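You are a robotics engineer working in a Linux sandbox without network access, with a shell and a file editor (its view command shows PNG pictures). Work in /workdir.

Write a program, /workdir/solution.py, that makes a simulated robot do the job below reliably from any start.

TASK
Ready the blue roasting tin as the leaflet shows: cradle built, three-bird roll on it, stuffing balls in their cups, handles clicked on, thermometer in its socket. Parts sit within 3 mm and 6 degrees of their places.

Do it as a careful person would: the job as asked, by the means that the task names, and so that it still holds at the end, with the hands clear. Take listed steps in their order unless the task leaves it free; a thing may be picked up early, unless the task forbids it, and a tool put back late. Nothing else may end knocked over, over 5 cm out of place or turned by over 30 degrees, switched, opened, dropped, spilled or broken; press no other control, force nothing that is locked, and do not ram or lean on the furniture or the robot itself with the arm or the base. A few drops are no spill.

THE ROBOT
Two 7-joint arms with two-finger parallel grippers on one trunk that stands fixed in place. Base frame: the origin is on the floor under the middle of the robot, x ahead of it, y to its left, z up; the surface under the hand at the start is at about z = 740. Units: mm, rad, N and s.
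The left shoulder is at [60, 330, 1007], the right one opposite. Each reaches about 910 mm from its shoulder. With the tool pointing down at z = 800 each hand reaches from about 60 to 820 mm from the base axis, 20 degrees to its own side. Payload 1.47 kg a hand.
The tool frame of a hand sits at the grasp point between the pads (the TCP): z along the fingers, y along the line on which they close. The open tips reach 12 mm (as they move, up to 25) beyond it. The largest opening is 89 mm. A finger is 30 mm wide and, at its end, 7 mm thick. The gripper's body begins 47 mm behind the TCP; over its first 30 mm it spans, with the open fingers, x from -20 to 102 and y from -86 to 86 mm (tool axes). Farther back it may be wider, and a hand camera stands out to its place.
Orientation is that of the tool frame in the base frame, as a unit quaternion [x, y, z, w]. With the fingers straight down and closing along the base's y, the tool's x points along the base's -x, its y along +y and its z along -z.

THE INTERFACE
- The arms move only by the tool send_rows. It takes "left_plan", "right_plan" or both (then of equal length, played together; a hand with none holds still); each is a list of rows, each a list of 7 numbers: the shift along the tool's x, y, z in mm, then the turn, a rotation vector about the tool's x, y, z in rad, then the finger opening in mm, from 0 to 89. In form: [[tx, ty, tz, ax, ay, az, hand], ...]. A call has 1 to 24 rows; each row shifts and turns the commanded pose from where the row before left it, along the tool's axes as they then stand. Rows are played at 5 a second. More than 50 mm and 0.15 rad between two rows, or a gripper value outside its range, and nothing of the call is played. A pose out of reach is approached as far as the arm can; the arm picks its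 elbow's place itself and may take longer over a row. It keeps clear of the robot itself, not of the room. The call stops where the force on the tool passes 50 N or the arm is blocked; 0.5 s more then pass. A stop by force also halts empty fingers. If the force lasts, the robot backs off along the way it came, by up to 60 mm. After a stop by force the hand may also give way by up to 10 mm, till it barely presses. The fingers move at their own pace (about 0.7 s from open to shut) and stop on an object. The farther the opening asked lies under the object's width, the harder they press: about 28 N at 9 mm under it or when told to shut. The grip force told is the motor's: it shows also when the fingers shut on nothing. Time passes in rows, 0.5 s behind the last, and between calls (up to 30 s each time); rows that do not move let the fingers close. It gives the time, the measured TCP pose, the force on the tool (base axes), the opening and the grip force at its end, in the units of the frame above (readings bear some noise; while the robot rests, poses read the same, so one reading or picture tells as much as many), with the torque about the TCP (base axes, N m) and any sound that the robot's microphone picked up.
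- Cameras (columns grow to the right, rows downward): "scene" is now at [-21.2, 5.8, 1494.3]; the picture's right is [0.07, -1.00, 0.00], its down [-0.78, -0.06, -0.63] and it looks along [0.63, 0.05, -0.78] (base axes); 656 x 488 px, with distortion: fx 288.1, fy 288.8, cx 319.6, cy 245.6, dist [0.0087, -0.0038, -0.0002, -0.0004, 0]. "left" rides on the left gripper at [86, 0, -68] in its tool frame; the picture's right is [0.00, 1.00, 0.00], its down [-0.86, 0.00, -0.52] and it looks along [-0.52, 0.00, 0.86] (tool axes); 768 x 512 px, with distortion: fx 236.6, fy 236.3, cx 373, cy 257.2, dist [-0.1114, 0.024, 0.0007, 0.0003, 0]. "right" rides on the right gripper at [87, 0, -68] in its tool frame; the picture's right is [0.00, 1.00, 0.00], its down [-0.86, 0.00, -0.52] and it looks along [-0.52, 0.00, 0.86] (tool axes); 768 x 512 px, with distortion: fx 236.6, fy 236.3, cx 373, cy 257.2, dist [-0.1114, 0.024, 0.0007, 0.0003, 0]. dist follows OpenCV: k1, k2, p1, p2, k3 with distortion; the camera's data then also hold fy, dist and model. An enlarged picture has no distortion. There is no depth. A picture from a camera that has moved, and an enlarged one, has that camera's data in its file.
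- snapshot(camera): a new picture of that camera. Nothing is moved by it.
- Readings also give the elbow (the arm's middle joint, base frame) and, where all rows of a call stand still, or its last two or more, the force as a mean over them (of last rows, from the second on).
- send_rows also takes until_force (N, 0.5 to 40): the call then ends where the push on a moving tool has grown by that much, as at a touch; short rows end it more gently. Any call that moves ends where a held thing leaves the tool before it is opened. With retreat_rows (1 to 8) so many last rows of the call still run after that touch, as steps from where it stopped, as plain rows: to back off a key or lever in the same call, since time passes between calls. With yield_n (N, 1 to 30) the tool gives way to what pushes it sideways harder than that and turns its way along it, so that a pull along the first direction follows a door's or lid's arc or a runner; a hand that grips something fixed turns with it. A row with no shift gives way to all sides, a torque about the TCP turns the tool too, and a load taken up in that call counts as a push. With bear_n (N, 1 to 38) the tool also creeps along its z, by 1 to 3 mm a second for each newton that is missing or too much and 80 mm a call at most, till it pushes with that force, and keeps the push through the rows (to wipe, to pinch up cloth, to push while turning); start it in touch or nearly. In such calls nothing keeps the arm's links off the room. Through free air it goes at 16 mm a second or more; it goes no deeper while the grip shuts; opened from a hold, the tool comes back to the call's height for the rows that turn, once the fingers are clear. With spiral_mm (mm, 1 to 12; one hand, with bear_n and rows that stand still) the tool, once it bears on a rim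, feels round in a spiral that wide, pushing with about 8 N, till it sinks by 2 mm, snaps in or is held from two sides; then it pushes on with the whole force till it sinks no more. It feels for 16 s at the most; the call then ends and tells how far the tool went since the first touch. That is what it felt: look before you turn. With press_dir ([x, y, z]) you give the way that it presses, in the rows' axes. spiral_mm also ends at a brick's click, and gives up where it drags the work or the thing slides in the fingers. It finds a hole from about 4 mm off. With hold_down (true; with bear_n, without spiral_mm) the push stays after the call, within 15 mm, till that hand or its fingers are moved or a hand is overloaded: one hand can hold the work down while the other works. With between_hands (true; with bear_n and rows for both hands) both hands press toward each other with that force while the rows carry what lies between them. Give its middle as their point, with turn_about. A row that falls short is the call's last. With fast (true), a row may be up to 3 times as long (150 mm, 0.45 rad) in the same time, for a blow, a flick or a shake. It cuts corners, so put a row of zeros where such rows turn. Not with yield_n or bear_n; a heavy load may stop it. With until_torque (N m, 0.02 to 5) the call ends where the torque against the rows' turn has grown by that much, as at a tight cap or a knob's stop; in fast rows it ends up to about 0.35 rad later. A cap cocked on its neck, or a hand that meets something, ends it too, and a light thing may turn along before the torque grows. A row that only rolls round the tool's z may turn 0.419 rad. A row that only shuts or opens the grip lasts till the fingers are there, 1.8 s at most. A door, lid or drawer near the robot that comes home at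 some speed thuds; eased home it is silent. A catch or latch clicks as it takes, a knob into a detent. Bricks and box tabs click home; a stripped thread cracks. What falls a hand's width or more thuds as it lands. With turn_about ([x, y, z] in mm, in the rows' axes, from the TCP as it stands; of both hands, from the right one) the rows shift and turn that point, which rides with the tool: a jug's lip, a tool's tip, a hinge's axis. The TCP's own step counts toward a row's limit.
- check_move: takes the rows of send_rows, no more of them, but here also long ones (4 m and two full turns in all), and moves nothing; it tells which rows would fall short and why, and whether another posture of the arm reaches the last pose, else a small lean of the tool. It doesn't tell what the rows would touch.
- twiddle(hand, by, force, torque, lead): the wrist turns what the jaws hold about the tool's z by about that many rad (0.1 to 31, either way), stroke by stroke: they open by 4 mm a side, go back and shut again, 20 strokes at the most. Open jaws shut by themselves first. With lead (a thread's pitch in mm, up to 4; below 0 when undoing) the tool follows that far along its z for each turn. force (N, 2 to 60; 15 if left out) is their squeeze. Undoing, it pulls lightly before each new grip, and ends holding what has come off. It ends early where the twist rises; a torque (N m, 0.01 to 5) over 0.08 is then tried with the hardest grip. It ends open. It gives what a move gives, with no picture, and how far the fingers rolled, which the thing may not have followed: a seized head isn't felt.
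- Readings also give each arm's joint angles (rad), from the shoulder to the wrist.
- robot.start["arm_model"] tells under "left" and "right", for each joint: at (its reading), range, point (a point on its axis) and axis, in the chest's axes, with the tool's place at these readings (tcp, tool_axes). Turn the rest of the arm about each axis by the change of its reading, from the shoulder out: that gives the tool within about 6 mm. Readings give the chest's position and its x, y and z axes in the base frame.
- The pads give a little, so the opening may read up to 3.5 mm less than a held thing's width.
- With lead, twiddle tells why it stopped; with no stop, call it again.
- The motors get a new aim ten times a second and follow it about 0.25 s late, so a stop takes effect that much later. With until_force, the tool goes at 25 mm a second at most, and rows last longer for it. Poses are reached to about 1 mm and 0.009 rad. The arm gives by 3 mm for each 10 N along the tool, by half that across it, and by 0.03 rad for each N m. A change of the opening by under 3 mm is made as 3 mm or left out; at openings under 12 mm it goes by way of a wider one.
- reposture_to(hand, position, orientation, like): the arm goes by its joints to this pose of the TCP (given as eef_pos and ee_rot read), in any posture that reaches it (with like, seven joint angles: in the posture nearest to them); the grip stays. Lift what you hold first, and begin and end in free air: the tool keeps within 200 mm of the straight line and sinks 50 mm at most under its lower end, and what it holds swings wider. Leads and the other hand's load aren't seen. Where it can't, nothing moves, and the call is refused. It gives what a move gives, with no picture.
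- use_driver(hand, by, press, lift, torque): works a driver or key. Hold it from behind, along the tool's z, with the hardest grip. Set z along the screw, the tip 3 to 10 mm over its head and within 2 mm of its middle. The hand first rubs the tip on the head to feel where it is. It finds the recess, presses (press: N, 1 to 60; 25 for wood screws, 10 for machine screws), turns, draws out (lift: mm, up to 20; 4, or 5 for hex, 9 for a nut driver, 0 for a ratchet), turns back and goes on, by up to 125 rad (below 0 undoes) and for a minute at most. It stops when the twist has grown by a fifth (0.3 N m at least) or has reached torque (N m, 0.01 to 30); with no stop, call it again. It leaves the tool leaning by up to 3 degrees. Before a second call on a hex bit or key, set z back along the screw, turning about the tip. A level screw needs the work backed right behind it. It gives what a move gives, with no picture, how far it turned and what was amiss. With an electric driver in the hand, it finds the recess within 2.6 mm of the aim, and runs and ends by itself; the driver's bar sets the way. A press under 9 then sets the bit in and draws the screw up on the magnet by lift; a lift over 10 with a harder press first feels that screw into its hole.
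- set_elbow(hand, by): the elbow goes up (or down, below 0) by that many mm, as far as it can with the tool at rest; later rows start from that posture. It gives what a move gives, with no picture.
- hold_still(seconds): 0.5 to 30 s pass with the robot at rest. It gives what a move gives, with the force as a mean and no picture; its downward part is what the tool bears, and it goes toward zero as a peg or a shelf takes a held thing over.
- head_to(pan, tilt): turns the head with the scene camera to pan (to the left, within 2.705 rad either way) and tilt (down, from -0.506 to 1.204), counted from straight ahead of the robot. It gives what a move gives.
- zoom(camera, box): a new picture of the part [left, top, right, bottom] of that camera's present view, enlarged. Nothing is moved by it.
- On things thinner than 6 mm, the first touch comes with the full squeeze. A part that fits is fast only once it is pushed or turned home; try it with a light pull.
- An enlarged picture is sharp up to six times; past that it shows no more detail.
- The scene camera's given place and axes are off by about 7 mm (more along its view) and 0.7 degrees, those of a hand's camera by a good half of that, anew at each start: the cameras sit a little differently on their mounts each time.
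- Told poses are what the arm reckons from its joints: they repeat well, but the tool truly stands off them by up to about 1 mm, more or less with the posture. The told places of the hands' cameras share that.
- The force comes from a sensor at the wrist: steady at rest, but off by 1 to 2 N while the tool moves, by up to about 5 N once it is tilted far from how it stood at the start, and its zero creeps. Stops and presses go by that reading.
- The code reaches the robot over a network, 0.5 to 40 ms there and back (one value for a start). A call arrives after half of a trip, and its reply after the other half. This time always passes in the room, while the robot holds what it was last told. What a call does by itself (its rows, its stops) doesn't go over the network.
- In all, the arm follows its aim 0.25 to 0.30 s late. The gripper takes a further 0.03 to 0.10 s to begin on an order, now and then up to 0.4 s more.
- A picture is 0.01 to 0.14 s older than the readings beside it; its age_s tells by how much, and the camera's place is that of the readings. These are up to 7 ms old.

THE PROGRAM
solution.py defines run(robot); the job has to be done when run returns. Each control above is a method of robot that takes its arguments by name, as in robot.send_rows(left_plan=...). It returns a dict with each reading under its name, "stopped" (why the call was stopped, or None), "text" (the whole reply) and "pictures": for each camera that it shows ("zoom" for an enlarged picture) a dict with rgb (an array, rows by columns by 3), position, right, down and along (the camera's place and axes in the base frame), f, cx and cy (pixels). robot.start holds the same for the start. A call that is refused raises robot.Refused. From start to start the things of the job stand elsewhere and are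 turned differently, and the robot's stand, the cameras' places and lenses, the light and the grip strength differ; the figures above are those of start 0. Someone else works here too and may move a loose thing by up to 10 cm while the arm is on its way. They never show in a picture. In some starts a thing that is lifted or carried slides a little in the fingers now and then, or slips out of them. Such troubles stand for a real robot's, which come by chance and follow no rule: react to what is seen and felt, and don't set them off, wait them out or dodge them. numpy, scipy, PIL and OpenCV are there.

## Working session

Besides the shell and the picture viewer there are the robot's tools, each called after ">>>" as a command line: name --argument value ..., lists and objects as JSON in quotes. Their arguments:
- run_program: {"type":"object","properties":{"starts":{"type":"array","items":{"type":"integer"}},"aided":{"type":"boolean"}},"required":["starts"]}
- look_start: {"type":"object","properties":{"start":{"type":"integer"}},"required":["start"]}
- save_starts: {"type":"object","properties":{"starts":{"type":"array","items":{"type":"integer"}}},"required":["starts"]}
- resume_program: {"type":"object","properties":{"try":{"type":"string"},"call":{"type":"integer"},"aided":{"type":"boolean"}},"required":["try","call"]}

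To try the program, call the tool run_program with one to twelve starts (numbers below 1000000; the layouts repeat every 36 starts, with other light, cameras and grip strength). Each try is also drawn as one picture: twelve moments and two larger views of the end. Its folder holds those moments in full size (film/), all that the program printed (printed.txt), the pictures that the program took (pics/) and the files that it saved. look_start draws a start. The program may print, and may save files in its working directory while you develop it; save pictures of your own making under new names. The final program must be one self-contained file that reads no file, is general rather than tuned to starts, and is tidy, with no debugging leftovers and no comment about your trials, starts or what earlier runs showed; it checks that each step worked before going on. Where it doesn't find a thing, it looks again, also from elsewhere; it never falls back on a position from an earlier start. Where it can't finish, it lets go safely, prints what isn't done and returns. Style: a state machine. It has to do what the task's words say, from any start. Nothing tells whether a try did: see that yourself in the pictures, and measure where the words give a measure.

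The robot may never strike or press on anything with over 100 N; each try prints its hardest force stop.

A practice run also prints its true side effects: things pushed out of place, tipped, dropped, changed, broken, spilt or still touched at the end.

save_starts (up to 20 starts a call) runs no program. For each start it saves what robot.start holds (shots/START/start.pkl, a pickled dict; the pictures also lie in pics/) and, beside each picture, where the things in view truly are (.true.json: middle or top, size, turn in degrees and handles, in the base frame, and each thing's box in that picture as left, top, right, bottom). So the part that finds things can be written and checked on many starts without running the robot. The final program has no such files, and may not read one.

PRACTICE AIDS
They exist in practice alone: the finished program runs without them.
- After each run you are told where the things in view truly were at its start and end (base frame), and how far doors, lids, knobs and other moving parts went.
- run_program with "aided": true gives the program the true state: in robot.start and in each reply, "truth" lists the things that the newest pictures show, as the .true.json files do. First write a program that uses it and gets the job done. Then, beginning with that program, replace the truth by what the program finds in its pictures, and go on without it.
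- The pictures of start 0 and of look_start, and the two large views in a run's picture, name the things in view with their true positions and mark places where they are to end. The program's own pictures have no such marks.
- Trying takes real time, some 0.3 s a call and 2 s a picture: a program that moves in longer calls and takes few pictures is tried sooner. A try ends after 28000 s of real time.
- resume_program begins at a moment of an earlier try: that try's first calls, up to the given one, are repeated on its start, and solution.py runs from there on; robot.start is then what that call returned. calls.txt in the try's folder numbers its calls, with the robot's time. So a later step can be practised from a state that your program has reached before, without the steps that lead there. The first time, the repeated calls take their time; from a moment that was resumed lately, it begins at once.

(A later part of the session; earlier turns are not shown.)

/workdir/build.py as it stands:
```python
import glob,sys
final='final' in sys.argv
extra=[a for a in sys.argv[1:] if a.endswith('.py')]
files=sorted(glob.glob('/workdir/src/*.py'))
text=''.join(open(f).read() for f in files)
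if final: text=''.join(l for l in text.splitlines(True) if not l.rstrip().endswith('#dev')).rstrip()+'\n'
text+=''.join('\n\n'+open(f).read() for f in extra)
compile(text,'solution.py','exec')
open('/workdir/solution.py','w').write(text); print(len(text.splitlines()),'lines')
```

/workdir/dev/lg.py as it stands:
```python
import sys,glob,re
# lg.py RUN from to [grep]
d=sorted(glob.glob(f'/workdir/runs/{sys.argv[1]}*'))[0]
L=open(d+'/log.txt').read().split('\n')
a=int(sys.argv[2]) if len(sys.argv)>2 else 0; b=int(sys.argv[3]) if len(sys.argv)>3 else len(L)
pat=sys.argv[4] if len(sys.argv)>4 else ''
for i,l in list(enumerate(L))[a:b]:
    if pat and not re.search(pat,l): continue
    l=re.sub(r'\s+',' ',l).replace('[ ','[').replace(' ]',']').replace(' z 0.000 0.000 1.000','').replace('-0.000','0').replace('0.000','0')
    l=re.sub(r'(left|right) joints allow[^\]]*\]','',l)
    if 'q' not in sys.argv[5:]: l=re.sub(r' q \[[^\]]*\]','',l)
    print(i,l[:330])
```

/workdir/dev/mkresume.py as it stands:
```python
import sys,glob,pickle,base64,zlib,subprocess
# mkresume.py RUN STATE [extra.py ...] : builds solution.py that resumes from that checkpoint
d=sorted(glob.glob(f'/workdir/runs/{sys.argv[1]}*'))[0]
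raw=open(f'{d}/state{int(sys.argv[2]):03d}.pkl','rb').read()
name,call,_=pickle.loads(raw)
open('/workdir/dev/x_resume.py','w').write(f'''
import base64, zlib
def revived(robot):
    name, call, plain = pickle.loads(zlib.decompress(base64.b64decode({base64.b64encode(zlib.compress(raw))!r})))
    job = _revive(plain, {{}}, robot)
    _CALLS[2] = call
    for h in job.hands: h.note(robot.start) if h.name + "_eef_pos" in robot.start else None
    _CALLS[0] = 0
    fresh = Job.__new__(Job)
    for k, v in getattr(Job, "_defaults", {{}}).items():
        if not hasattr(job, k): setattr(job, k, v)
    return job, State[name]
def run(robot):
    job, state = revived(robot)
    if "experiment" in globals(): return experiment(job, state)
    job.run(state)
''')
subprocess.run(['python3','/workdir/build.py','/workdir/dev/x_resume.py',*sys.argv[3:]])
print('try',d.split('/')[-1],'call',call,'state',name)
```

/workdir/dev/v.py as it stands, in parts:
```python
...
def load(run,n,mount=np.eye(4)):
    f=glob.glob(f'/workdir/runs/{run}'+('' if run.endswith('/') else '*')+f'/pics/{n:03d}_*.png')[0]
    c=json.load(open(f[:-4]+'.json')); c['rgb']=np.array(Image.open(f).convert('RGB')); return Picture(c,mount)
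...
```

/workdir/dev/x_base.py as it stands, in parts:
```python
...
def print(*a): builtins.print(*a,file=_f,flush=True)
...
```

```bash
cd /workdir && python3 dev/lg.py 019 0 500 'fit|placed|seat|entered|heard|leant|checkpoint|SETBACK|move' | cut -c1-210
```

```text
3 checkpoint 0 call 483
7  fit tin (663.9 59.6 739.4 yaw -89.8 z 0.002 0.002 1.000) moved [-1.08 -1.06 -0.56 -0.11 -0.11 0.2] proof 0.72
16  fit frame (664.7 -35.5 744.6 yaw -89.6 z -0.001 0.003 1.000) moved [0.12 0.52 0.59 0.08 -0.16 0.25] proof 0.57
18  fit handle (664.9 -35.9 878.9 yaw 0.3 z 0.012 0.007 1.000) moved [0.14 -0. 2.02 0. 0.24 0.] proof 0.77
20  fit handle (664.9 -35.9 879.7 yaw 0.3 z 0.018 0.007 1.000) moved [0.15 0. 2.82 0. 0.57 0.] proof 0.77
24 checkpoint 1 call 491
37 entered at (0.0, 0.0)
40 seat height 1.63 error [-0.34 -0.74]
52  l t 708.7 [660. -35. 851.6] e [5.82 1.91 -12.82 -0.86 0.4 0.24] F [0.6 1.8 15.4] M [-0.2 0.09 -0.11] gap 18.1 26.2 heard: snap
56 checkpoint 2 call 505
68  fit tin (664.0 59.5 739.6 yaw -89.8 z 0.001 0.004 1.000) moved [0.13 0.07 -0.39 -0.08 -0.24 -0.01] proof 0.69
69  fit handle (664.5 -35.2 828.4 yaw 0.2 z -0.009 0.020 1.000) moved [0.14 -0.05 1.72 -0.9 -0.58 0.08] proof 0.76
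70 placed handle [0.14 -0.05 1.72 -0.9 -0.58 0.08]
72 checkpoint 3 call 511
73 move left handle (503.1 416.2 771.0 yaw 15.6 z -0.092 0.329 -0.940) -> (462.5 55.7 771.0 yaw -60.0 z 0.296 0.171 -0.940) False
81  fit handle (500.4 424.4 747.7 yaw 15.7 z -0.001 0.004 1.000) moved [-0.37 0.05 0.21 -0.22 0.03 0.12] proof 0.84
86  fit handle (500.2 424.4 747.7 yaw 15.8 z -0.001 0.004 1.000) moved [-0.18 0.06 0. 0. -0. 0.09] proof 0.81
93  fit handle (500.2 425.1 747.6 yaw 15.7 z 0.087 -0.320 0.944) moved [-0.07 0.01 -0.05 -0.01 -0.22 0.12] proof 0.5
99  fit handle (500.2 425.8 797.2 yaw 15.4 z 0.072 -0.323 0.944) moved [0.02 0. -1.18 -0. -0.85 -0.] proof 0.53
101  fit handle (500.2 425.9 797.0 yaw 15.3 z 0.067 -0.324 0.944) moved [0.04 0. -1.38 -0. -1.14 -0.] proof 0.53
105 checkpoint 4 call 522
109  fit handle (470.4 60.7 797.6 yaw -59.9 z -0.003 0.021 1.000) moved [-0.01 0. -0.72 0. -0.77 -0.] proof 0.49
111  fit handle (470.4 60.7 797.4 yaw -59.9 z -0.005 0.024 1.000) moved [0.03 -0. -0.95 0. -0.96 0.] proof 0.5
115 checkpoint 5 call 524
128 seat height 2.31 error [-0.29 0.08]
130 checkpoint 6 call 530
138 checkpoint 7 call 533
139 move left handle (469.6 60.1 774.8 yaw -59.8 z -0.006 -0.003 -1.000) -> (663.7 154.5 851.7 yaw 0.2 z 0 0 -1.000) True
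147  fit handle (469.1 59.7 749.2 yaw -59.8 z 0.002 0.010 1.000) moved [0.11 -0.49 -0.59 0. -0.49 0.04] proof 0.93
152  fit handle (469.1 59.7 749.2 yaw -59.8 z 0.002 0.010 1.000) moved [-0. -0.01 0. -0. 0. 0.04] proof 0.9
159  fit handle (470.0 60.5 748.8 yaw -59.8 z 0.005 0.015 1.000) moved [0.28 -0.79 -0.16 0.02 -0.17 0.02] proof 0.82
165  fit handle (469.3 59.9 798.3 yaw -59.8 z -0.002 0.027 1.000) moved [-0.12 -0. -0.82 -0. -0.79 0.] proof 0.76
167  fit handle (469.3 59.9 798.2 yaw -59.8 z -0.003 0.028 1.000) moved [-0.12 -0. -0.89 -0. -0.86 0.] proof 0.76
171 checkpoint 8 call 544
175  fit tin (665.0 58.4 740.3 yaw -89.8 z -0.001 0 1.000) moved [1.09 1.03 0.3 0.08 -0.02 0.04] proof 0.74
184  fit frame (663.9 154.6 744.3 yaw -89.7 z -0.002 0.002 1.000) moved [-1.13 -0.79 0.33 0.09 -0.14 0.1] proof 0.57
186  fit handle (665.0 155.0 875.0 yaw -0.0 z -0.022 0.007 1.000) moved [0.24 0. -0.37 -0. -1.4 -0.] proof 0.75
188  fit handle (665.0 155.0 874.7 yaw -0.0 z -0.027 0.007 1.000) moved [0.26 0. -0.67 -0. -1.69 -0.] proof 0.74
192 checkpoint 9 call 552
197 entered at (0.0, 0.0)
200 seat height 2.29 error [0.31 -0.08]
212  l t 781.2 [663.8 154.8 853.1] e [3.8 1.4 -13.68 -0.43 0.44 0.16] F [-1.6 1.6 16.9] M [-0.1 -0.01 -0.02] gap 18.1 24.3 heard: snap
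216 checkpoint 10 call 562
228  fit tin (665.1 58.8 740.2 yaw -89.8 z -0.002 0.001 1.000) moved [-0.32 0.03 0.24 0.09 -0.08 -0.02] proof 0.73
229  fit handle (664.6 154.7 829.2 yaw 0.2 z -0.020 0.014 1.000) moved [0.01 0.79 2.45 -0.72 -1.06 0.] proof 0.81
230 placed handle [0.01 0.79 2.45 -0.72 -1.06 0.]
232 checkpoint 11 call 568
233 move left thermometer (814.2 98.2 787.1 yaw 4.1 z 0.499 0.035 -0.866) -> (402.6 -124.2 791.3 yaw -60.0 z 0.229 0.132 -0.965) False
241  fit thermometer (829.1 97.3 759.0 yaw -89.6 z 0.056 0.998 -0.006) moved [0.4 1.16 -2. 7.27 0.33 0.] proof 0.51
246  fit thermometer (828.0 97.3 759.0 yaw -89.6 z 0.056 0.998 -0.006) moved [-0. 1.08 0. -0.01 0. 0.] proof 0.0
249 SETBACK the thermometer isn't where it was
251 checkpoint 12 call 575
```

```bash
cd /workdir && python3 dev/lg.py 019 233 260 | cut -c1-220; ls runs/019_start0 | head -40; cat dev/fits.py
```

```text
233 move left thermometer (814.2 98.2 787.1 yaw 4.1 z 0.499 0.035 -0.866) -> (402.6 -124.2 791.3 yaw -60.0 z 0.229 0.132 -0.965) False
234 == AIM
235 play 8 {}
236  l t 793.2 [783. 50. 847.3] e [0.21 0.89 0.57 -0.12 -0.43 -0.01] F [-0.5 1.9 1.2] M [-0.26 -0.02 -0.16] gap 23.9 0.1 
237  zoom 23 [232, 167, 444, 308]
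238 play 6 {}
239  l t 795.0 [779.9 94.9 847.6] e [0.43 0.88 0.35 -0.12 -0.43 -0.01] F [-0.6 1.9 1.1] M [-0.25 -0.02 -0.16] gap 23.9 0.1 
240  zoom 24 [305, 167, 517, 308]
241  fit thermometer (829.1 97.3 759.0 yaw -89.6 z 0.056 0.998 -0.006) moved [0.4 1.16 -2. 7.27 0.33 0.] proof 0.51
242 == GRASP
243 play 6 {}
244  l t 798.6 [797.6 98.9 814.2] e [0.29 0.45 0.36 0.13 0. -0.01] F [-0.3 2. 1.5] M [-0.25 0.02 -0.15] gap 23.9 0.0 
245  zoom 25 [314, 202, 529, 346]
246  fit thermometer (828.0 97.3 759.0 yaw -89.6 z 0.056 0.998 -0.006) moved [-0. 1.08 0. -0.01 0. 0.] proof 0.0
247 play 6 {}
248  l t 800.5 [778.7 99.5 846.7] e [0.18 1.1 0.76 -0.1 -0.32 -0.07] F [-0.5 1.9 1.4] M [-0.24 -0.01 -0.14] gap 23.9 0.1 
249 SETBACK the thermometer isn't where it was
250 == RECOVER
251 checkpoint 12 call 575
252 play 9 {'until_force': 15}
253  l t 802.9 [778.8 100.3 886.7] e [0.18 0.01 0.59 -0.1 -0.21 -0.07] F [-0.6 2. 1.2] M [-0.25 -0.02 -0.15] gap 23.9 0.0 
254 == SURVEY
255 play 20 {}
256  l t 807.5 [231.1 360.2 1200.3] e [1.1 -0.2 -0.3 -0.23 -0.34 0.23] F [-0.6 1. 1.] M [-0.13 -0.12 -0.01] gap 23.9 0.1 
257  zoom 26 [362, 256, 563, 406]
258  zoom 27 [204, 249, 398, 393]
259  zoom 28 [52, 236, 255, 387]
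calls.txt
film
film.png
fits.pkl
log.txt
pics
printed.txt
solution.py
state000.pkl
state001.pkl
state002.pkl
state003.pkl
state004.pkl
state005.pkl
state006.pkl
state007.pkl
state008.pkl
state009.pkl
state010.pkl
state011.pkl
state012.pkl
import sys; sys.path.insert(0,'/workdir/dev')
import v; v.log=lambda *a:None
from v import *
import os,re
KINDS={k.name:k for k in (TIN,FRAME,ROD,ROLL,BALL,HANDLE,THERMOMETER,STAND,TRAY,ROLL.squashed)}
def rundir(r): return os.path.basename(sorted(glob.glob(f'/workdir/runs/{r}*'))[0])
def fits(r): return pickle.load(open(f'/workdir/runs/{rundir(r)}/fits.pkl','rb'))
def pic(r,n,pose=None):
    d=rundir(r); z=zooms(d); own=len(re.findall(r'^ +zoom \d+ ',open(f'/workdir/runs/{d}/log.txt').read(),re.M)); p=load(d+'/',z[len(z)-own+n])
    if pose is not None: p.pose=pose
    return p
if __name__=='__main__':
    # fits.py RUN W COLS zoomnumbers...
    r=sys.argv[1]; F=fits(r); ims=[]
    for a in sys.argv[4:]:
        n=int(a.rstrip('x')); items=[]; p=pic(r,n)
        for name,nums,poses,T,proof in F:
            if n in nums: p.pose=poses[nums.index(n)]; items.append((KINDS[name].shape,T))
        im=draw(p,[] if a.endswith('x') else items[-3:],max(1,int(sys.argv[2])/768),0.75); cv2.putText(im,a,(5,25),0,0.8,(255,255,255),2); ims.append(cv2.resize(im,(int(sys.argv[2]),int(sys.argv[2])*2//3),interpolation=cv2.INTER_AREA))
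    if os.path.exists('/workdir/m1.png'): os.remove('/workdir/m1.png')
    sheet(ims,int(sys.argv[3]))
```

```bash
cd /workdir && python3 dev/fits.py 019 520 3 23 24 25 && echo ok; python3 dev/lg.py 019 260 300 | cut -c1-200; tail -30 runs/019_start0/printed.txt | cut -c1-250
```

```text
ok
260  zoom 29 [367, 175, 498, 273]
261  zoom 30 [252, 172, 376, 264]
262  zoom 31 [129, 157, 275, 266]
263 room (279.9 514.5 740.0 yaw 0.0) 0.93 leaflet (883.6 89.6 740.0 yaw 0.2) 0.89
264  in view tin (665.1 58.8 740.0 yaw -89.8) 0.83
265 
setback in GRASP the thermometer isn't where it was
Traceback (most recent call last):
  File "solution.py", line 2109, in run
    job.run(state)
    ~~~~~~~^^^^^^^
  File "solution.py", line 1661, in run
    state = getattr(self, state.name.lower())()
  File "solution.py", line 1771, in survey
    world.lumps = world.find_parts(view)
                  ~~~~~~~~~~~~~~~~^^^^^^
  File "solution.py", line 1341, in find_parts
    if self.missing(THERMOMETER) and not any(overlap(upright, other) for other in self.mistakes()):
                                                                                  ~~~~~~~~~~~~~^^
TypeError: 'list' object is not callable
```

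View /workdir/m1.png

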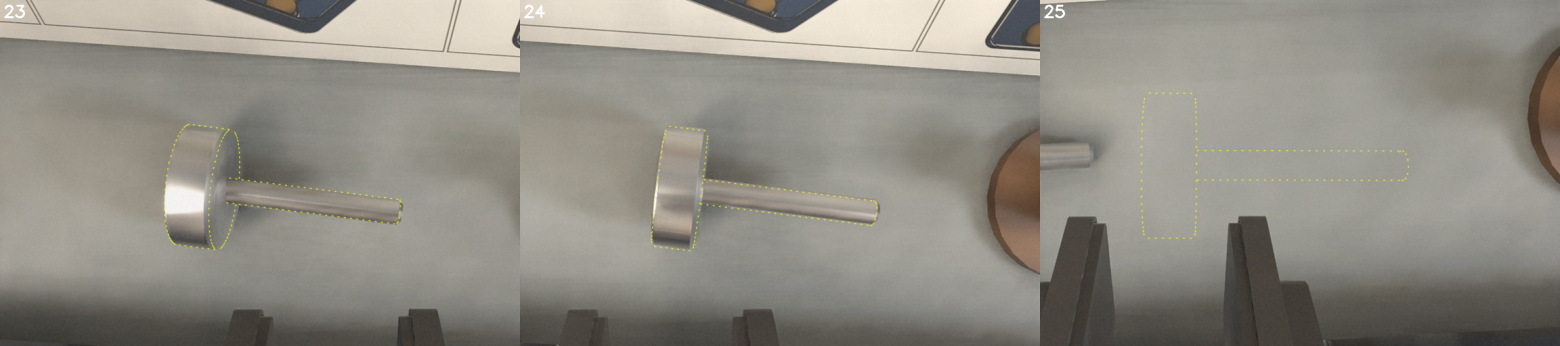

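```bash
cd /workdir && cat > dev/x_fix.py <<'E'
_revived = revived
def revived(robot):
    job, state = _revived(robot)
    w = job.world
    w.__dict__.pop("mistakes", None)
    return job, state
E
python3 dev/mkresume.py 019 12 dev/x_fix.py
```

```text
2117 lines
try 019_start0 call 575 state RECOVER
```

>>> resume_program --try "019_start0" --call 575

```text
start 0: the program ran to its end; ended at 1067 s after 171 calls; force stops 0; side effects: roast gauge on the floor; window handle2 was changed; picture: runs/020_start0/film.png
truly, at the start (base frame, mm): blue roasting tin middle [665.0, 60.0, 758.0], turned -90.0 degrees; cradle frame middle [574.0, 318.0, 791.0], turned -95.0 degrees; cradle frame middle [570.0, 270.0, 791.0], turned -95.0 degrees; cradle rod middle [710.0, 375.0, 759.0], turned -95.0 degrees; cradle rod middle [742.0, 372.0, 759.0], turned -95.0 degrees; cradle rod middle [774.0, 370.0, 759.0], turned -95.0 degrees; cradle rod middle [805.0, 367.0, 759.0], turned -95.0 degrees; cradle rod middle [837.0, 365.0, 759.0], turned -95.0 degrees; three-bird roll middle [734.0, -254.0, 772.0], turned -90.0 degrees; stuffing ball middle [621.0, -170.0, 759.0], turned 67.0 degrees; stuffing ball middle [471.0, -71.0, 755.0], turned -67.0 degrees; stuffing ball middle [434.0, -275.0, 755.0], turned 153.0 degrees; stuffing ball middle [603.0, -287.0, 759.0], turned -13.0 degrees; stuffing ball middle [508.0, -317.0, 755.0], turned 102.0 degrees; stuffing ball middle [846.0, -225.0, 755.0], turned -126.0 degrees; stuffing ball middle [453.0, -191.0, 755.0], turned -87.0 degrees
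truly, at the end (base frame, mm): blue roasting tin middle [665.0, 60.0, 758.0], turned -90.0 degrees; cradle frame middle [665.0, 155.0, 787.0], turned -90.0 degrees; cradle frame middle [665.0, -35.0, 787.0], turned -90.0 degrees; cradle rod middle [665.0, 61.0, 770.0], turned -90.0 degrees; cradle rod middle [643.0, 61.0, 780.0], turned -90.0 degrees; cradle rod middle [624.0, 61.0, 786.0], turned -90.0 degrees; three-bird roll middle [665.0, 62.0, 803.0], turned -90.0 degrees; stuffing ball middle [751.0, 28.0, 759.0], turned 38.0 degrees; stuffing ball middle [580.0, 28.0, 759.0], turned -51.0 degrees; stuffing ball middle [580.0, -39.0, 759.0], turned 103.0 degrees; stuffing ball middle [579.0, 159.0, 759.0], turned 8.0 degrees; stuffing ball middle [751.0, 93.0, 759.0], turned -27.0 degrees; stuffing ball middle [579.0, 93.0, 759.0], turned 87.0 degrees; red lifting handle middle [665.0, 155.0, 827.0], turned -90.0 degrees; red lifting handle middle [665.0, -35.0, 827.0], turned -90.0 degrees; thumb nut middle [580.0, -527.0, 747.0], turned 90.0 degrees
setback in CHECK the thermometer doesn't sit right
setback in CARRY there is nowhere to put the thermometer
setback in SEAT the thermometer doesn't go down into its place
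setback in SEAT the thermometer doesn't go down into its place
setback in CARRY there is nowhere to put the thermometer
setback in SEAT the thermometer doesn't go down into its place
setback in SEAT the thermometer doesn't go down into its place
setback in CARRY there is nowhere to put the thermometer
Stopped because there is nowhere to put the thermometer. Not in place: 1 x thermometer
```

View /workdir/runs/020_start0/film.png

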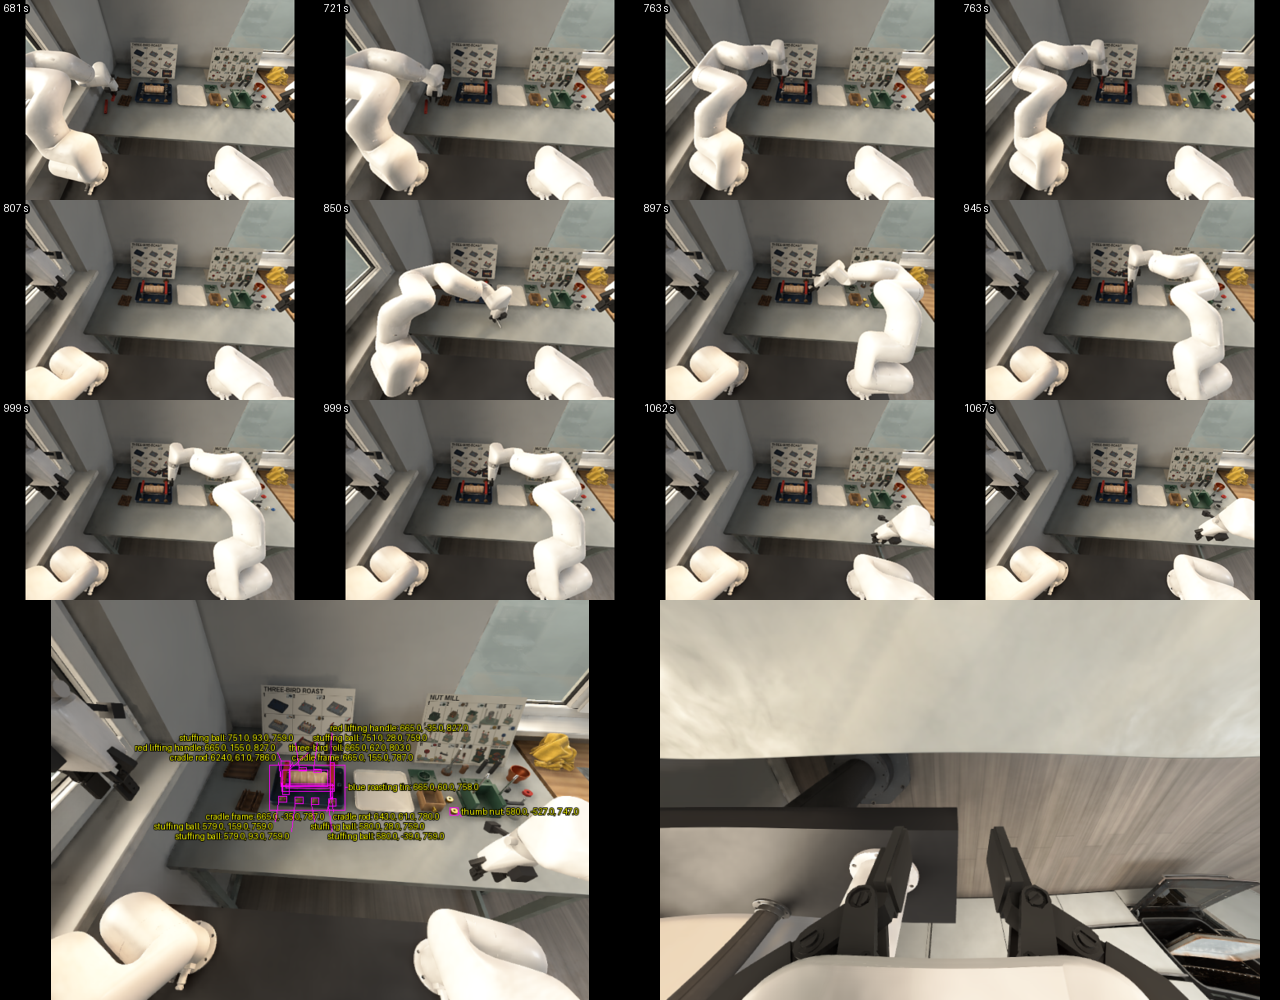

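```bash
cd /workdir && python3 dev/lg.py 020 0 900 'fit|placed|seat|entered|heard|leant|checkpoint|SETBACK|move|found|tipped|held|==' | grep -v 'in view' | cut -c1-200 | head -90
```

```text
2 == RECOVER
3 checkpoint 0 call 575
6 == SURVEY
19  found thermometer (826.2 182.8 760.6 yaw 88.2 z 0.015 0.964 0.264)
20 == CHOOSE
21 checkpoint 1 call 583
22 move left thermometer (819.8 183.1 778.5 yaw -96.0 z 0.334 -0.016 -0.942) -> (409.8 -120.0 779.5 yaw -150.0 z 0.005 0.003 -1.000) False
23 == AIM
25  l t 817.2 [753.9 189.3 827.8] e [-0.29 0.96 1.37 -0.31 0.29 -0.2] F [-0.7 1.5 1.2] M [-0.21 -0.06 -0.08] gap 49.6 0.1 the left forearm leant on something, up to 33 N | hardest press of base, trunk
30  fit thermometer (833.5 183.1 760.0 yaw 88.1 z 0.017 0.966 0.257) moved [0.7 -7.34 0.26 0.1 0.39 0.] proof 0.5
31 == GRASP
40  fit thermometer (833.3 179.4 759.0 yaw 88.1 z 0.033 0.966 0.257) moved [0. 0.14 -3.76 0.93 -0. -0.] proof 0.54
45 held [0.04 0.38 0.15 0.09 -0.2 0.06]
47  fit thermometer (833.0 180.9 759.9 yaw 32.8 z 0.019 0.968 0.248) moved [-1.09 -0.82 -3. -0.11 0.48 -0.] proof 0.68
49 == LIFT
53  fit thermometer (833.1 178.7 809.1 yaw 30.7 z 0.026 0.972 0.232) moved [0.61 -0. -2.51 -0. 1.07 -0.] proof 0.72
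55  fit thermometer (833.1 178.6 809.1 yaw 30.7 z 0.026 0.972 0.232) moved [0.65 -0. -2.61 -0. 1.06 0.] proof 0.72
58 == CARRY
59 checkpoint 2 call 597
65  fit thermometer (406.3 -121.1 810.0 yaw 29.2 z 0.833 0.480 0.274) moved [0.04 -0. -0.41 0. -1.14 -0.] proof 0.81
67  fit thermometer (406.3 -121.1 810.0 yaw 29.2 z 0.833 0.480 0.276) moved [0.05 -0. -0.42 0. -1.24 -0.] proof 0.81
70 == SEAT
71 checkpoint 3 call 600
84 seat height -0.64 error [0.54 0.14]
85 == RELEASE
86 checkpoint 4 call 606
93 == CHOOSE
94 checkpoint 5 call 609
95 move right thermometer (415.6 -116.9 776.9 yaw 29.7 z -0.542 -0.313 -0.779) -> (665.5 -85.4 835.2 yaw 90.2 z -0.002 0.588 -0.809) True
96 == AIM
108  fit thermometer (403.4 -122.2 756.9 yaw 29.3 z 0.811 0.523 0.261) moved [0.97 1.47 -7.75 -2.84 0.09 0.] proof 0.83
109 == GRASP
115  fit thermometer (403.7 -121.1 757.1 yaw 29.3 z 0.813 0.520 0.261) moved [0. 0.82 0.89 0.19 0. 0.] proof 0.74
120 held [-0.1 0.22 0.76 -0.14 -0.23 -0.12]
122  fit thermometer (406.1 -121.7 758.0 yaw 29.0 z 0.808 0.522 0.274) moved [-1.79 0.01 1.64 -0.01 -0.82 0.] proof 0.66
124 == LIFT
128  fit thermometer (409.4 -120.5 809.3 yaw 29.4 z 0.801 0.518 0.300) moved [-0.05 0. 4.48 -0. -1.59 -0.] proof 0.79
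130  fit thermometer (409.4 -120.5 809.3 yaw 29.5 z 0.800 0.518 0.303) moved [-0.05 0. 4.54 0. -1.74 -0.] proof 0.8
133 == CARRY
134 checkpoint 6 call 624
138  fit tin (665.5 59.4 739.5 yaw -89.9 z 0 0.001 1.000) moved [-0.6 0.41 -0.5 -0. -0.04 -0.12] proof 0.74
140  fit thermometer (666.7 -73.1 881.7 yaw 89.9 z -0.002 -0.043 0.999) moved [-0.09 0. 3.95 -0. -1.54 0.] proof 0.77
142  fit thermometer (666.7 -73.1 882.1 yaw 89.9 z -0.002 -0.047 0.999) moved [-0.09 0. 4.28 -0. -1.75 0.] proof 0.77
145 == SEAT
146 checkpoint 7 call 627
151 entered at (0.0, 0.0)
154 seat height -2.59 error [-0.46 1.68]
155 == RELEASE
156 checkpoint 8 call 630
163 == CHECK
168  fit tin (665.2 60.3 738.7 yaw -89.9 z 0.002 0.002 1.000) moved [-0.97 -0.22 -1.25 -0.12 -0.13 0.04] proof 0.73
169  fit thermometer (665.0 -68.2 800.7 yaw -89.9 z 0.010 0.024 1.000) moved [-0.67 -0.64 -5.3 -0.45 -1.23 -0.] proof 0.84
170 placed thermometer [-0.67 -0.64 -5.3 -0.45 -1.23 -0.]
171 SETBACK the thermometer doesn't sit right
172 == RECOVER
173 checkpoint 9 call 636
176 == SURVEY
188 == CHOOSE
189 checkpoint 10 call 644
190 move right thermometer (665.1 -67.7 818.7 yaw 90.1 z -0.010 -0.024 -1.000) -> (665.5 -69.0 843.0 yaw 90.1 z 0 0 -1.000) True
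191 == AIM
199  fit thermometer (667.0 -73.5 800.8 yaw -89.9 z 0.008 0.023 1.000) moved [5.31 2.05 -0.02 0.1 0.04 -0.] proof 0.61
200 == GRASP
204  fit thermometer (666.8 -75.2 800.9 yaw -89.9 z 0.008 0.023 1.000) moved [1.7 -0.26 0. 0. 0. 0.] proof 0.62
209 held [0.17 0.46 0.59 -0.27 0.22 -0.1]
211  fit thermometer (668.1 -74.1 802.9 yaw 90.1 z 0.005 0.024 1.000) moved [-1.21 -0.31 2.11 -0.02 0.04 0.] proof 0.56
213 == LIFT
217  fit thermometer (668.5 -72.4 853.2 yaw 90.1 z 0.004 0.034 0.999) moved [1.26 0. 0.76 0. 0.54 -0.] proof 0.48
219  fit thermometer (668.5 -71.4 854.2 yaw 90.1 z 0.004 -0.007 1.000) moved [2.18 0. 1.83 0. -1.82 -0.] proof 0.49
222 == CARRY
223 checkpoint 11 call 656
224 SETBACK there is nowhere to put the thermometer
225 == RECOVER
226 checkpoint 12 call 656
229 == SURVEY
240 == CARRY
241 checkpoint 13 call 664
245  fit tin (665.8 60.2 739.3 yaw -90.0 z 0 -0.001 1.000) moved [0.1 0.59 -0.69 0.02 0.05 -0.09] proof 0.76
247  fit thermometer (667.1 -67.0 878.7 yaw 90.1 z 0 -0.029 1.000) moved [2.21 0. 1.86 -0. -1.77 -0.] proof 0.5
249  fit thermometer (667.1 -66.9 878.9 yaw 90.1 z 0 -0.031 1.000) moved [2.33 0. 1.99 -0. -1.91 -0.] proof 0.51
252 == SEAT
253 checkpoint 14 call 667
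266 entered at (0.0, 0.0)
269 seat height 8.53 error [0.49 0.63]
270 SETBACK the thermometer doesn't go down into its place
271 == RECOVER
272 checkpoint 15 call 674
275 == SURVEY
286 == CARRY
287 checkpoint 16 call 682
```

```bash
cd /workdir && python3 dev/lg.py 020 22 30 '' q | cut -c1-400; grep -n 'leant' runs/020_start0/log.txt | cut -c1-100;  grep -o 'the left forearm.*' runs/020_start0/log.txt | head; python3 dev/lg.py 020 20 215 'zoom' | tr '\n' ';'; python3 - <<'E'
import json,glob
for k in (0,2,13):
  for f in glob.glob(f'/workdir/shots/{k}/pics/*.true.json'):
    d=json.load(open(f)); d=d if isinstance(d,list) else d.get('things',d)
    for t in d:
        if 'therm' in json.dumps(t) or 'gauge' in json.dumps(t) or 'window' in json.dumps(t): print(k,f[-25:],t)
E
```

```text
22 move left thermometer (819.8 183.1 778.5 yaw -96.0 z 0.334 -0.016 -0.942) -> (409.8 -120.0 779.5 yaw -150.0 z 0.005 0.003 -1.000) False
23 == AIM
24 play 20 {}
25  l t 817.2 [753.9 189.3 827.8] e [-0.29 0.96 1.37 -0.31 0.29 -0.2] F [-0.7 1.5 1.2] M [-0.21 -0.06 -0.08] gap 49.6 0.1 q [0.506 0.792 -0.384 1.471 0.353 0.607 -1.660] the left forearm leant on something, up to 33 N | hardest press of base, trunk or arm so far: 33 N
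26  zoom 6 [100, 84, 465, 327]
27 play 6 {}
28  l t 819.0 [797. 184. 843.6] e [0.12 -0.25 0.96 -0.31 0.29 -0.2] F [-0.8 1.7 1.4] M [-0.24 -0.08 -0.09] gap 49.6 0.0 q [0.436 0.932 -0.370 1.171 0.335 0.761 -1.625] hardest press of base, trunk or arm so far: 33 N
29  zoom 7 [172, 85, 535, 327]
26:    l t 817.2 [753.9 189.3 827.8] e [-0.29  0.96  1.37 -0.31  0.29 -0.2 ] F [-0.7  1.5  1.2] M [-
the left forearm leant on something, up to 33 N | hardest press of base, trunk or arm so far: 33 N
26  zoom 6 [100, 84, 465, 327];29  zoom 7 [172, 85, 535, 327];39  zoom 8 [232, 206, 520, 398];46  zoom 9 [237, 253, 488, 420];52  zoom 10 [237, 253, 488, 420];64  zoom 11 [237, 253, 488, 420];104  zoom 12 [342, 167, 546, 303];107  zoom 13 [270, 168, 472, 303];114  zoom 14 [266, 201, 473, 339];121  zoom 15 [260, 240, 478, 386];127  zoom 16 [260, 240, 478, 386];137  zoom 17 [140, 21, 602, 329];139  zoom 18 [260, 240, 478, 386];164  zoom 19 [159, 0, 584, 283];167  zoom 20 [112, 0, 537, 283];179  zoom 21 [362, 256, 563, 406];180  zoom 22 [204, 249, 398, 393];181  zoom 23 [52, 236, 255, 387];182  zoom 24 [367, 175, 498, 273];183  zoom 25 [252, 172, 376, 264];184  zoom 26 [129, 157, 275, 266];195  zoom 27 [336, 166, 560, 316];198  zoom 28 [258, 167, 481, 315];203  zoom 29 [251, 186, 489, 344];210  zoom 30 [238, 206, 499, 380];
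```

```bash
cd /workdir && python3 dev/fits.py 020 520 3 12 13 14 15 17 18 19 20 27 && echo ok; sed -n 570,590p runs/020_start0/calls.txt | cut -c1-250; ls runs/020_start0/film
```

```text
ok
570 793.2 s zoom
571 795.0 s send_rows
572 795.0 s zoom
573 798.6 s send_rows
574 798.6 s zoom
575 800.5 s send_rows
576 802.8 s send_rows
577 807.5 s send_rows
578 807.5 s zoom
579 807.6 s zoom
580 807.6 s zoom
581 807.7 s zoom
582 807.7 s zoom
583 807.8 s zoom
584 817.2 s send_rows
585 817.3 s zoom
586 819.0 s send_rows
587 819.1 s zoom
588 826.5 s send_rows
589 827.6 s send_rows
590 829.4 s reposture_to
00_681s.png
01_721s.png
02_763s.png
03_763s.png
04_807s.png
05_850s.png
06_897s.png
07_945s.png
08_999s.png
09_999s.png
10_1062s.png
11_1067s.png
```

View /workdir/m1.png

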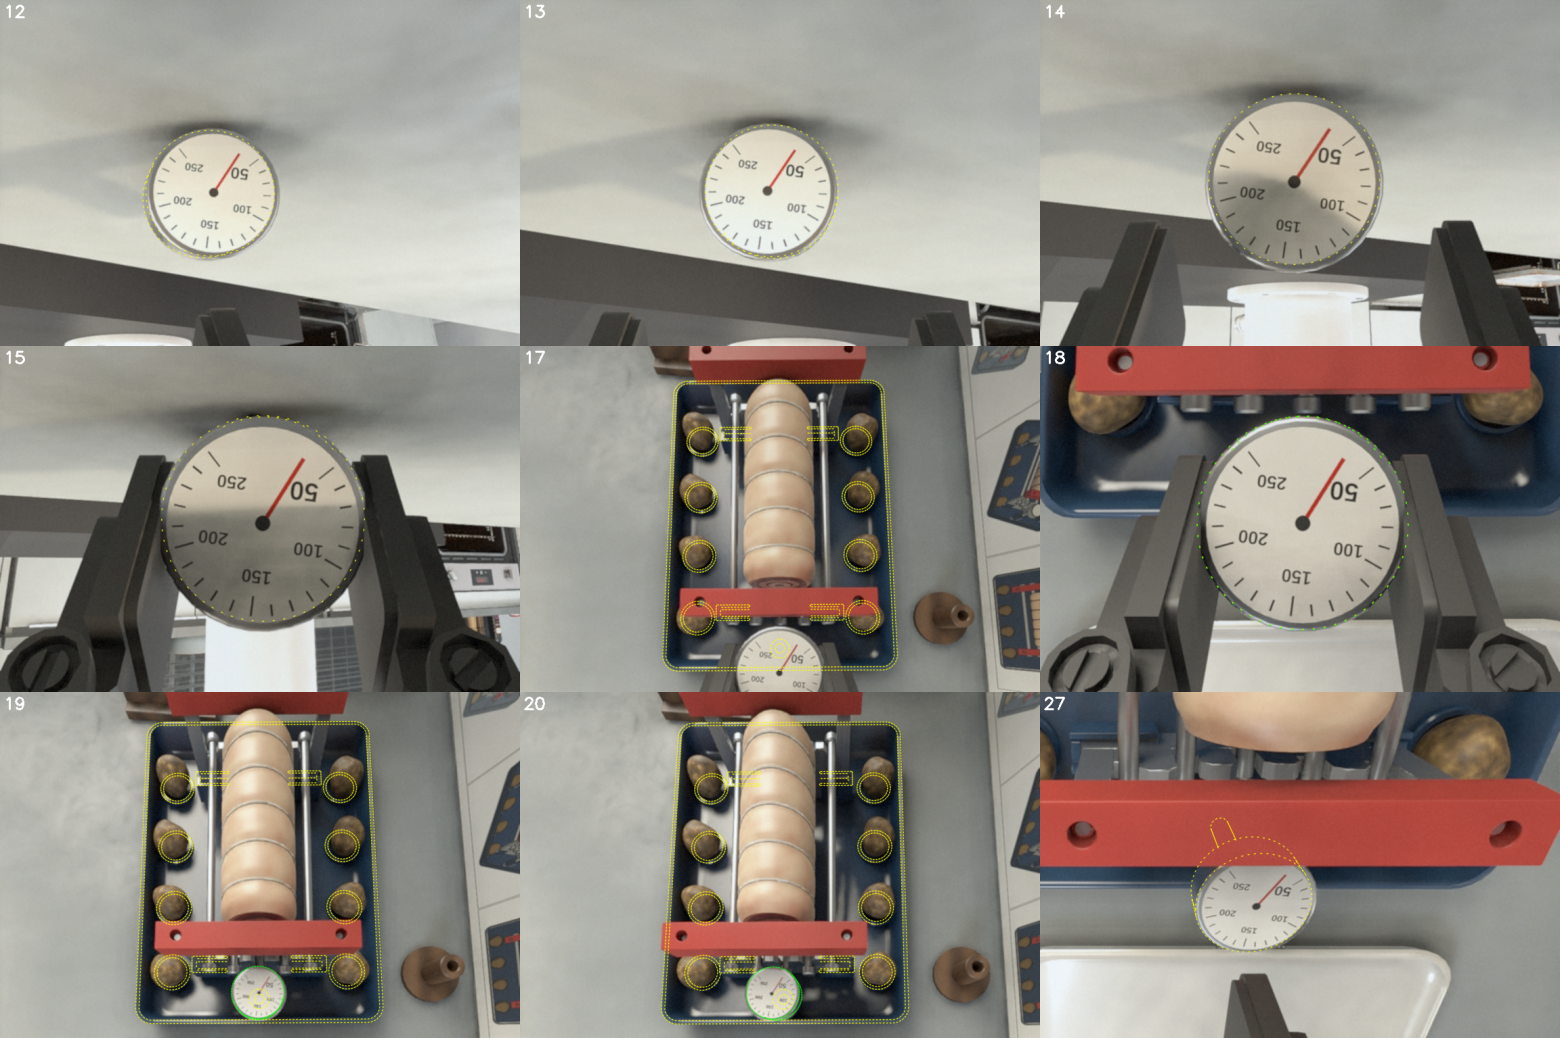

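```bash
cd /workdir && python3 dev/lg.py 020 0 24 ' l t ' q | cut -c1-300; cat dev/fk.py; python3 - <<'E'
from PIL import Image
ims=[Image.open(f'/workdir/runs/020_start0/film/{n}') for n in ('00_681s.png','04_807s.png','05_850s.png','11_1067s.png')]
print(ims[0].size)
W=Image.new('RGB',(1600,800))
for i,im in enumerate(ims):
    W.paste(im.crop((0,0,200,400)).resize((400,800),Image.LANCZOS),(400*i,0))
W.save('/workdir/m1.png')
E
```

```text
0  l t 800.5 [778.7 99.7 846.6] e [0.07 0.62 0.64 -0.1 -0.32 -0.07] F [-0.5 1.9 1.4] M [-0.24 -0.01 -0.14] gap 23.9 0.0 q [0.471 0.826 -0.190 1.400 -0.030 0.428 0.347] 
5  l t 802.8 [778.8 100.3 886.7] e [0.18 0.01 0.59 -0.1 -0.21 -0.07] F [-0.2 2.1 1.1] M [-0.26 0.03 -0.16] gap 23.9 0.0 q [0.469 0.764 -0.188 1.384 -0.033 0.503 0.337] 
8  l t 807.5 [231.2 360.3 1200.4] e [1.2 -0.3 -0.4 -0.34 -0. -0.34] F [-0.8 1.1 1.] M [-0.15 -0.15 -0.02] gap 23.9 0.1 q [0.393 -0.894 -0.202 2.002 -0.169 2.016 0.197] 
import sys; sys.path.insert(0,'/workdir/dev')
from tinset import *
_st=pickle.load(open('/workdir/shots/0/start.pkl','rb'))
def fk(name,q):
    am=_st['arm_model'][name]; T=shift(0,0,1007.2); pts=[];axs=[]
    for k in range(7):
        p=np.array(am['point'][k]);a=np.array(am['axis'][k])
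        pts.append(carry(T,p)); axs.append(T[:3,:3]@a)
        T=T@shift(*p)@turn(a,np.degrees(q[k]-am['at'][k]))@shift(*-p)
    return np.array(pts),np.array(axs),carry(T,am['tcp'])
if __name__=='__main__':
    job=state('011',25); cl=job.world.clutter()
    for q in ([-0.218,0.997,0.265,1.131,-0.237,0.700,-1.600],[-0.197,1.103,0.255,1.023,-0.241,0.700,-1.606]):
        P,A,tcp=fk('left',q); print(P[3],P[5],P[6],tcp,A[4],A[5])
        room=job.world.room.skin
        d=link_distance(room,P[5],P[3]); print('seg',d.min(),room[d.argmin()])
        d=link_distance(room,P[5],P[5]+342*A[4]); print('axis',d.min(),room[d.argmin()])
    T=axes_pose(tcp,np.array([0.1,1,0]),np.array([0.4,-0.03,-0.92])); print(posture(1,T), cl.round_arm(1,T))
(640, 400)
```

View /workdir/m1.png

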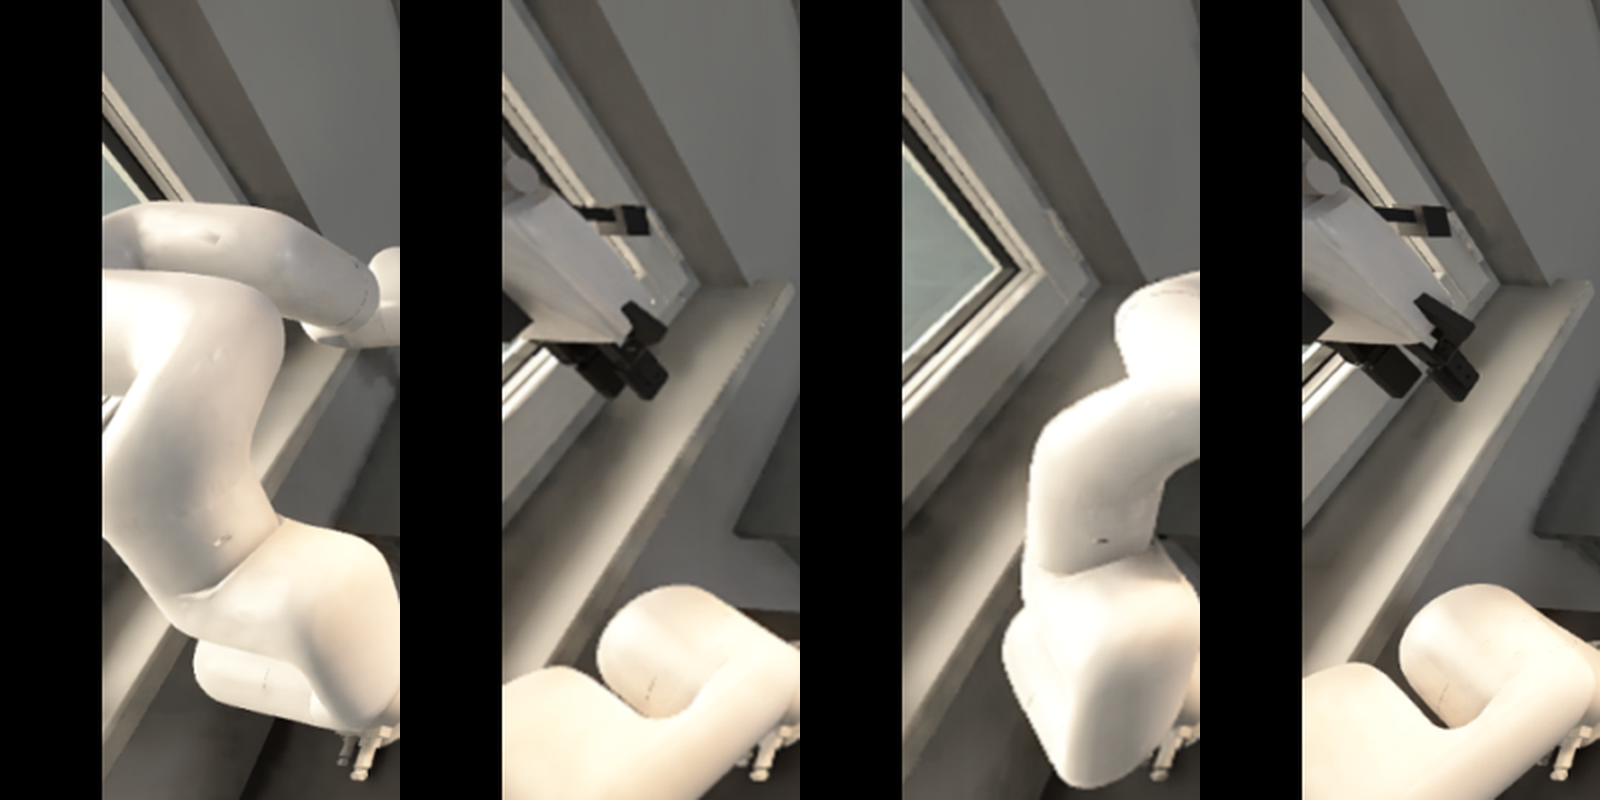

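```bash
cd /workdir && grep -h -m1 '^room' runs/008*/log.txt | cut -c1-60; cat > solution.py <<'E'
import numpy as np
def run(robot):
    r=robot.reposture_to(hand="left", position=[300,120,1100], orientation=[0,1,0,0])
    print(r["text"][-300:])
    for pan,tilt in ((1.3,0.1),(1.9,0.1),(-1.4,0.1)):
        robot.head_to(pan=pan,tilt=tilt)
        robot.snapshot(camera="scene")
E
```

```text
(no output)
```

>>> run_program --starts '[0]'

```text
start 0: the program ran to its end; ended at 13 s after 7 calls; force stops 0; side effects: none; picture: runs/021_start0/film.png
truly, at the start (base frame, mm): blue roasting tin middle [665.0, 60.0, 758.0], turned -90.0 degrees; cradle frame middle [574.0, 318.0, 791.0], turned -95.0 degrees; cradle frame middle [570.0, 270.0, 791.0], turned -95.0 degrees; cradle rod middle [710.0, 375.0, 759.0], turned -95.0 degrees; cradle rod middle [742.0, 372.0, 759.0], turned -95.0 degrees; cradle rod middle [774.0, 370.0, 759.0], turned -95.0 degrees; cradle rod middle [805.0, 367.0, 759.0], turned -95.0 degrees; cradle rod middle [837.0, 365.0, 759.0], turned -95.0 degrees; three-bird roll middle [734.0, -254.0, 772.0], turned -90.0 degrees; stuffing ball middle [621.0, -170.0, 759.0], turned 67.0 degrees; stuffing ball middle [471.0, -71.0, 755.0], turned -67.0 degrees; stuffing ball middle [434.0, -275.0, 755.0], turned 153.0 degrees; stuffing ball middle [603.0, -287.0, 759.0], turned -13.0 degrees; stuffing ball middle [508.0, -317.0, 755.0], turned 102.0 degrees; stuffing ball middle [846.0, -225.0, 755.0], turned -126.0 degrees; stuffing ball middle [453.0, -191.0, 755.0], turned -87.0 degrees
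truly, at the end (base frame, mm): blue roasting tin middle [665.0, 60.0, 758.0], turned -90.0 degrees; cradle frame middle [574.0, 318.0, 791.0], turned -95.0 degrees; cradle frame middle [570.0, 270.0, 791.0], turned -95.0 degrees; cradle rod middle [710.0, 375.0, 759.0], turned -95.0 degrees; cradle rod middle [742.0, 372.0, 759.0], turned -95.0 degrees; cradle rod middle [774.0, 370.0, 759.0], turned -95.0 degrees; cradle rod middle [805.0, 367.0, 759.0], turned -95.0 degrees; cradle rod middle [837.0, 365.0, 759.0], turned -95.0 degrees; three-bird roll middle [734.0, -254.0, 772.0], turned -90.0 degrees; stuffing ball middle [621.0, -170.0, 759.0], turned 67.0 degrees; stuffing ball middle [471.0, -71.0, 755.0], turned -67.0 degrees; stuffing ball middle [434.0, -275.0, 755.0], turned 153.0 degrees; stuffing ball middle [603.0, -287.0, 759.0], turned -13.0 degrees; stuffing ball middle [508.0, -317.0, 755.0], turned 102.0 degrees; stuffing ball middle [846.0, -225.0, 755.0], turned -126.0 degrees; stuffing ball middle [453.0, -191.0, 755.0], turned -87.0 degrees
 0.04, 0.0]
right_finger_gap: 88.8
right_gripper_force: 0.1
right_joint angles: [1.197, -0.501, -0.925, 2.157, -0.407, 1.325, -2.704]
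right_elbow: [58.0, -450.2, 1278.9]
chest position: [0.1, -0.0, 1007.2]
chest axes: [[1.0, 0.0, 0.0], [0.0, 1.0, 0.0], [0.0, 0.0, 1.0]]
head pan, tilt: [0.072, 0.892]
```

```bash
cd /workdir && ls runs/021_start0/pics; ls runs/008_start1; python3 - <<'E'
from PIL import Image
import glob
fs=sorted(glob.glob('/workdir/runs/021_start0/pics/*scene.png'))
print(fs)
fs=fs[-6:][1::2] if len(fs)>=6 else fs[-3:]
W=Image.new('RGB',(656*3,488))
for i,f in enumerate(fs): W.paste(Image.open(f),(656*i,0))
W.save('/workdir/m1.png'); print(fs)
E
```

```text
000_left.json
000_left.png
000_right.json
000_right.png
000_scene.json
000_scene.png
004_scene.json
004_scene.png
006_scene.json
006_scene.png
008_scene.json
008_scene.png
calls.txt
film
film.png
log.txt
pics
printed.txt
solution.py
['/workdir/runs/021_start0/pics/000_scene.png', '/workdir/runs/021_start0/pics/004_scene.png', '/workdir/runs/021_start0/pics/006_scene.png', '/workdir/runs/021_start0/pics/008_scene.png']
['/workdir/runs/021_start0/pics/004_scene.png', '/workdir/runs/021_start0/pics/006_scene.png', '/workdir/runs/021_start0/pics/008_scene.png']
```

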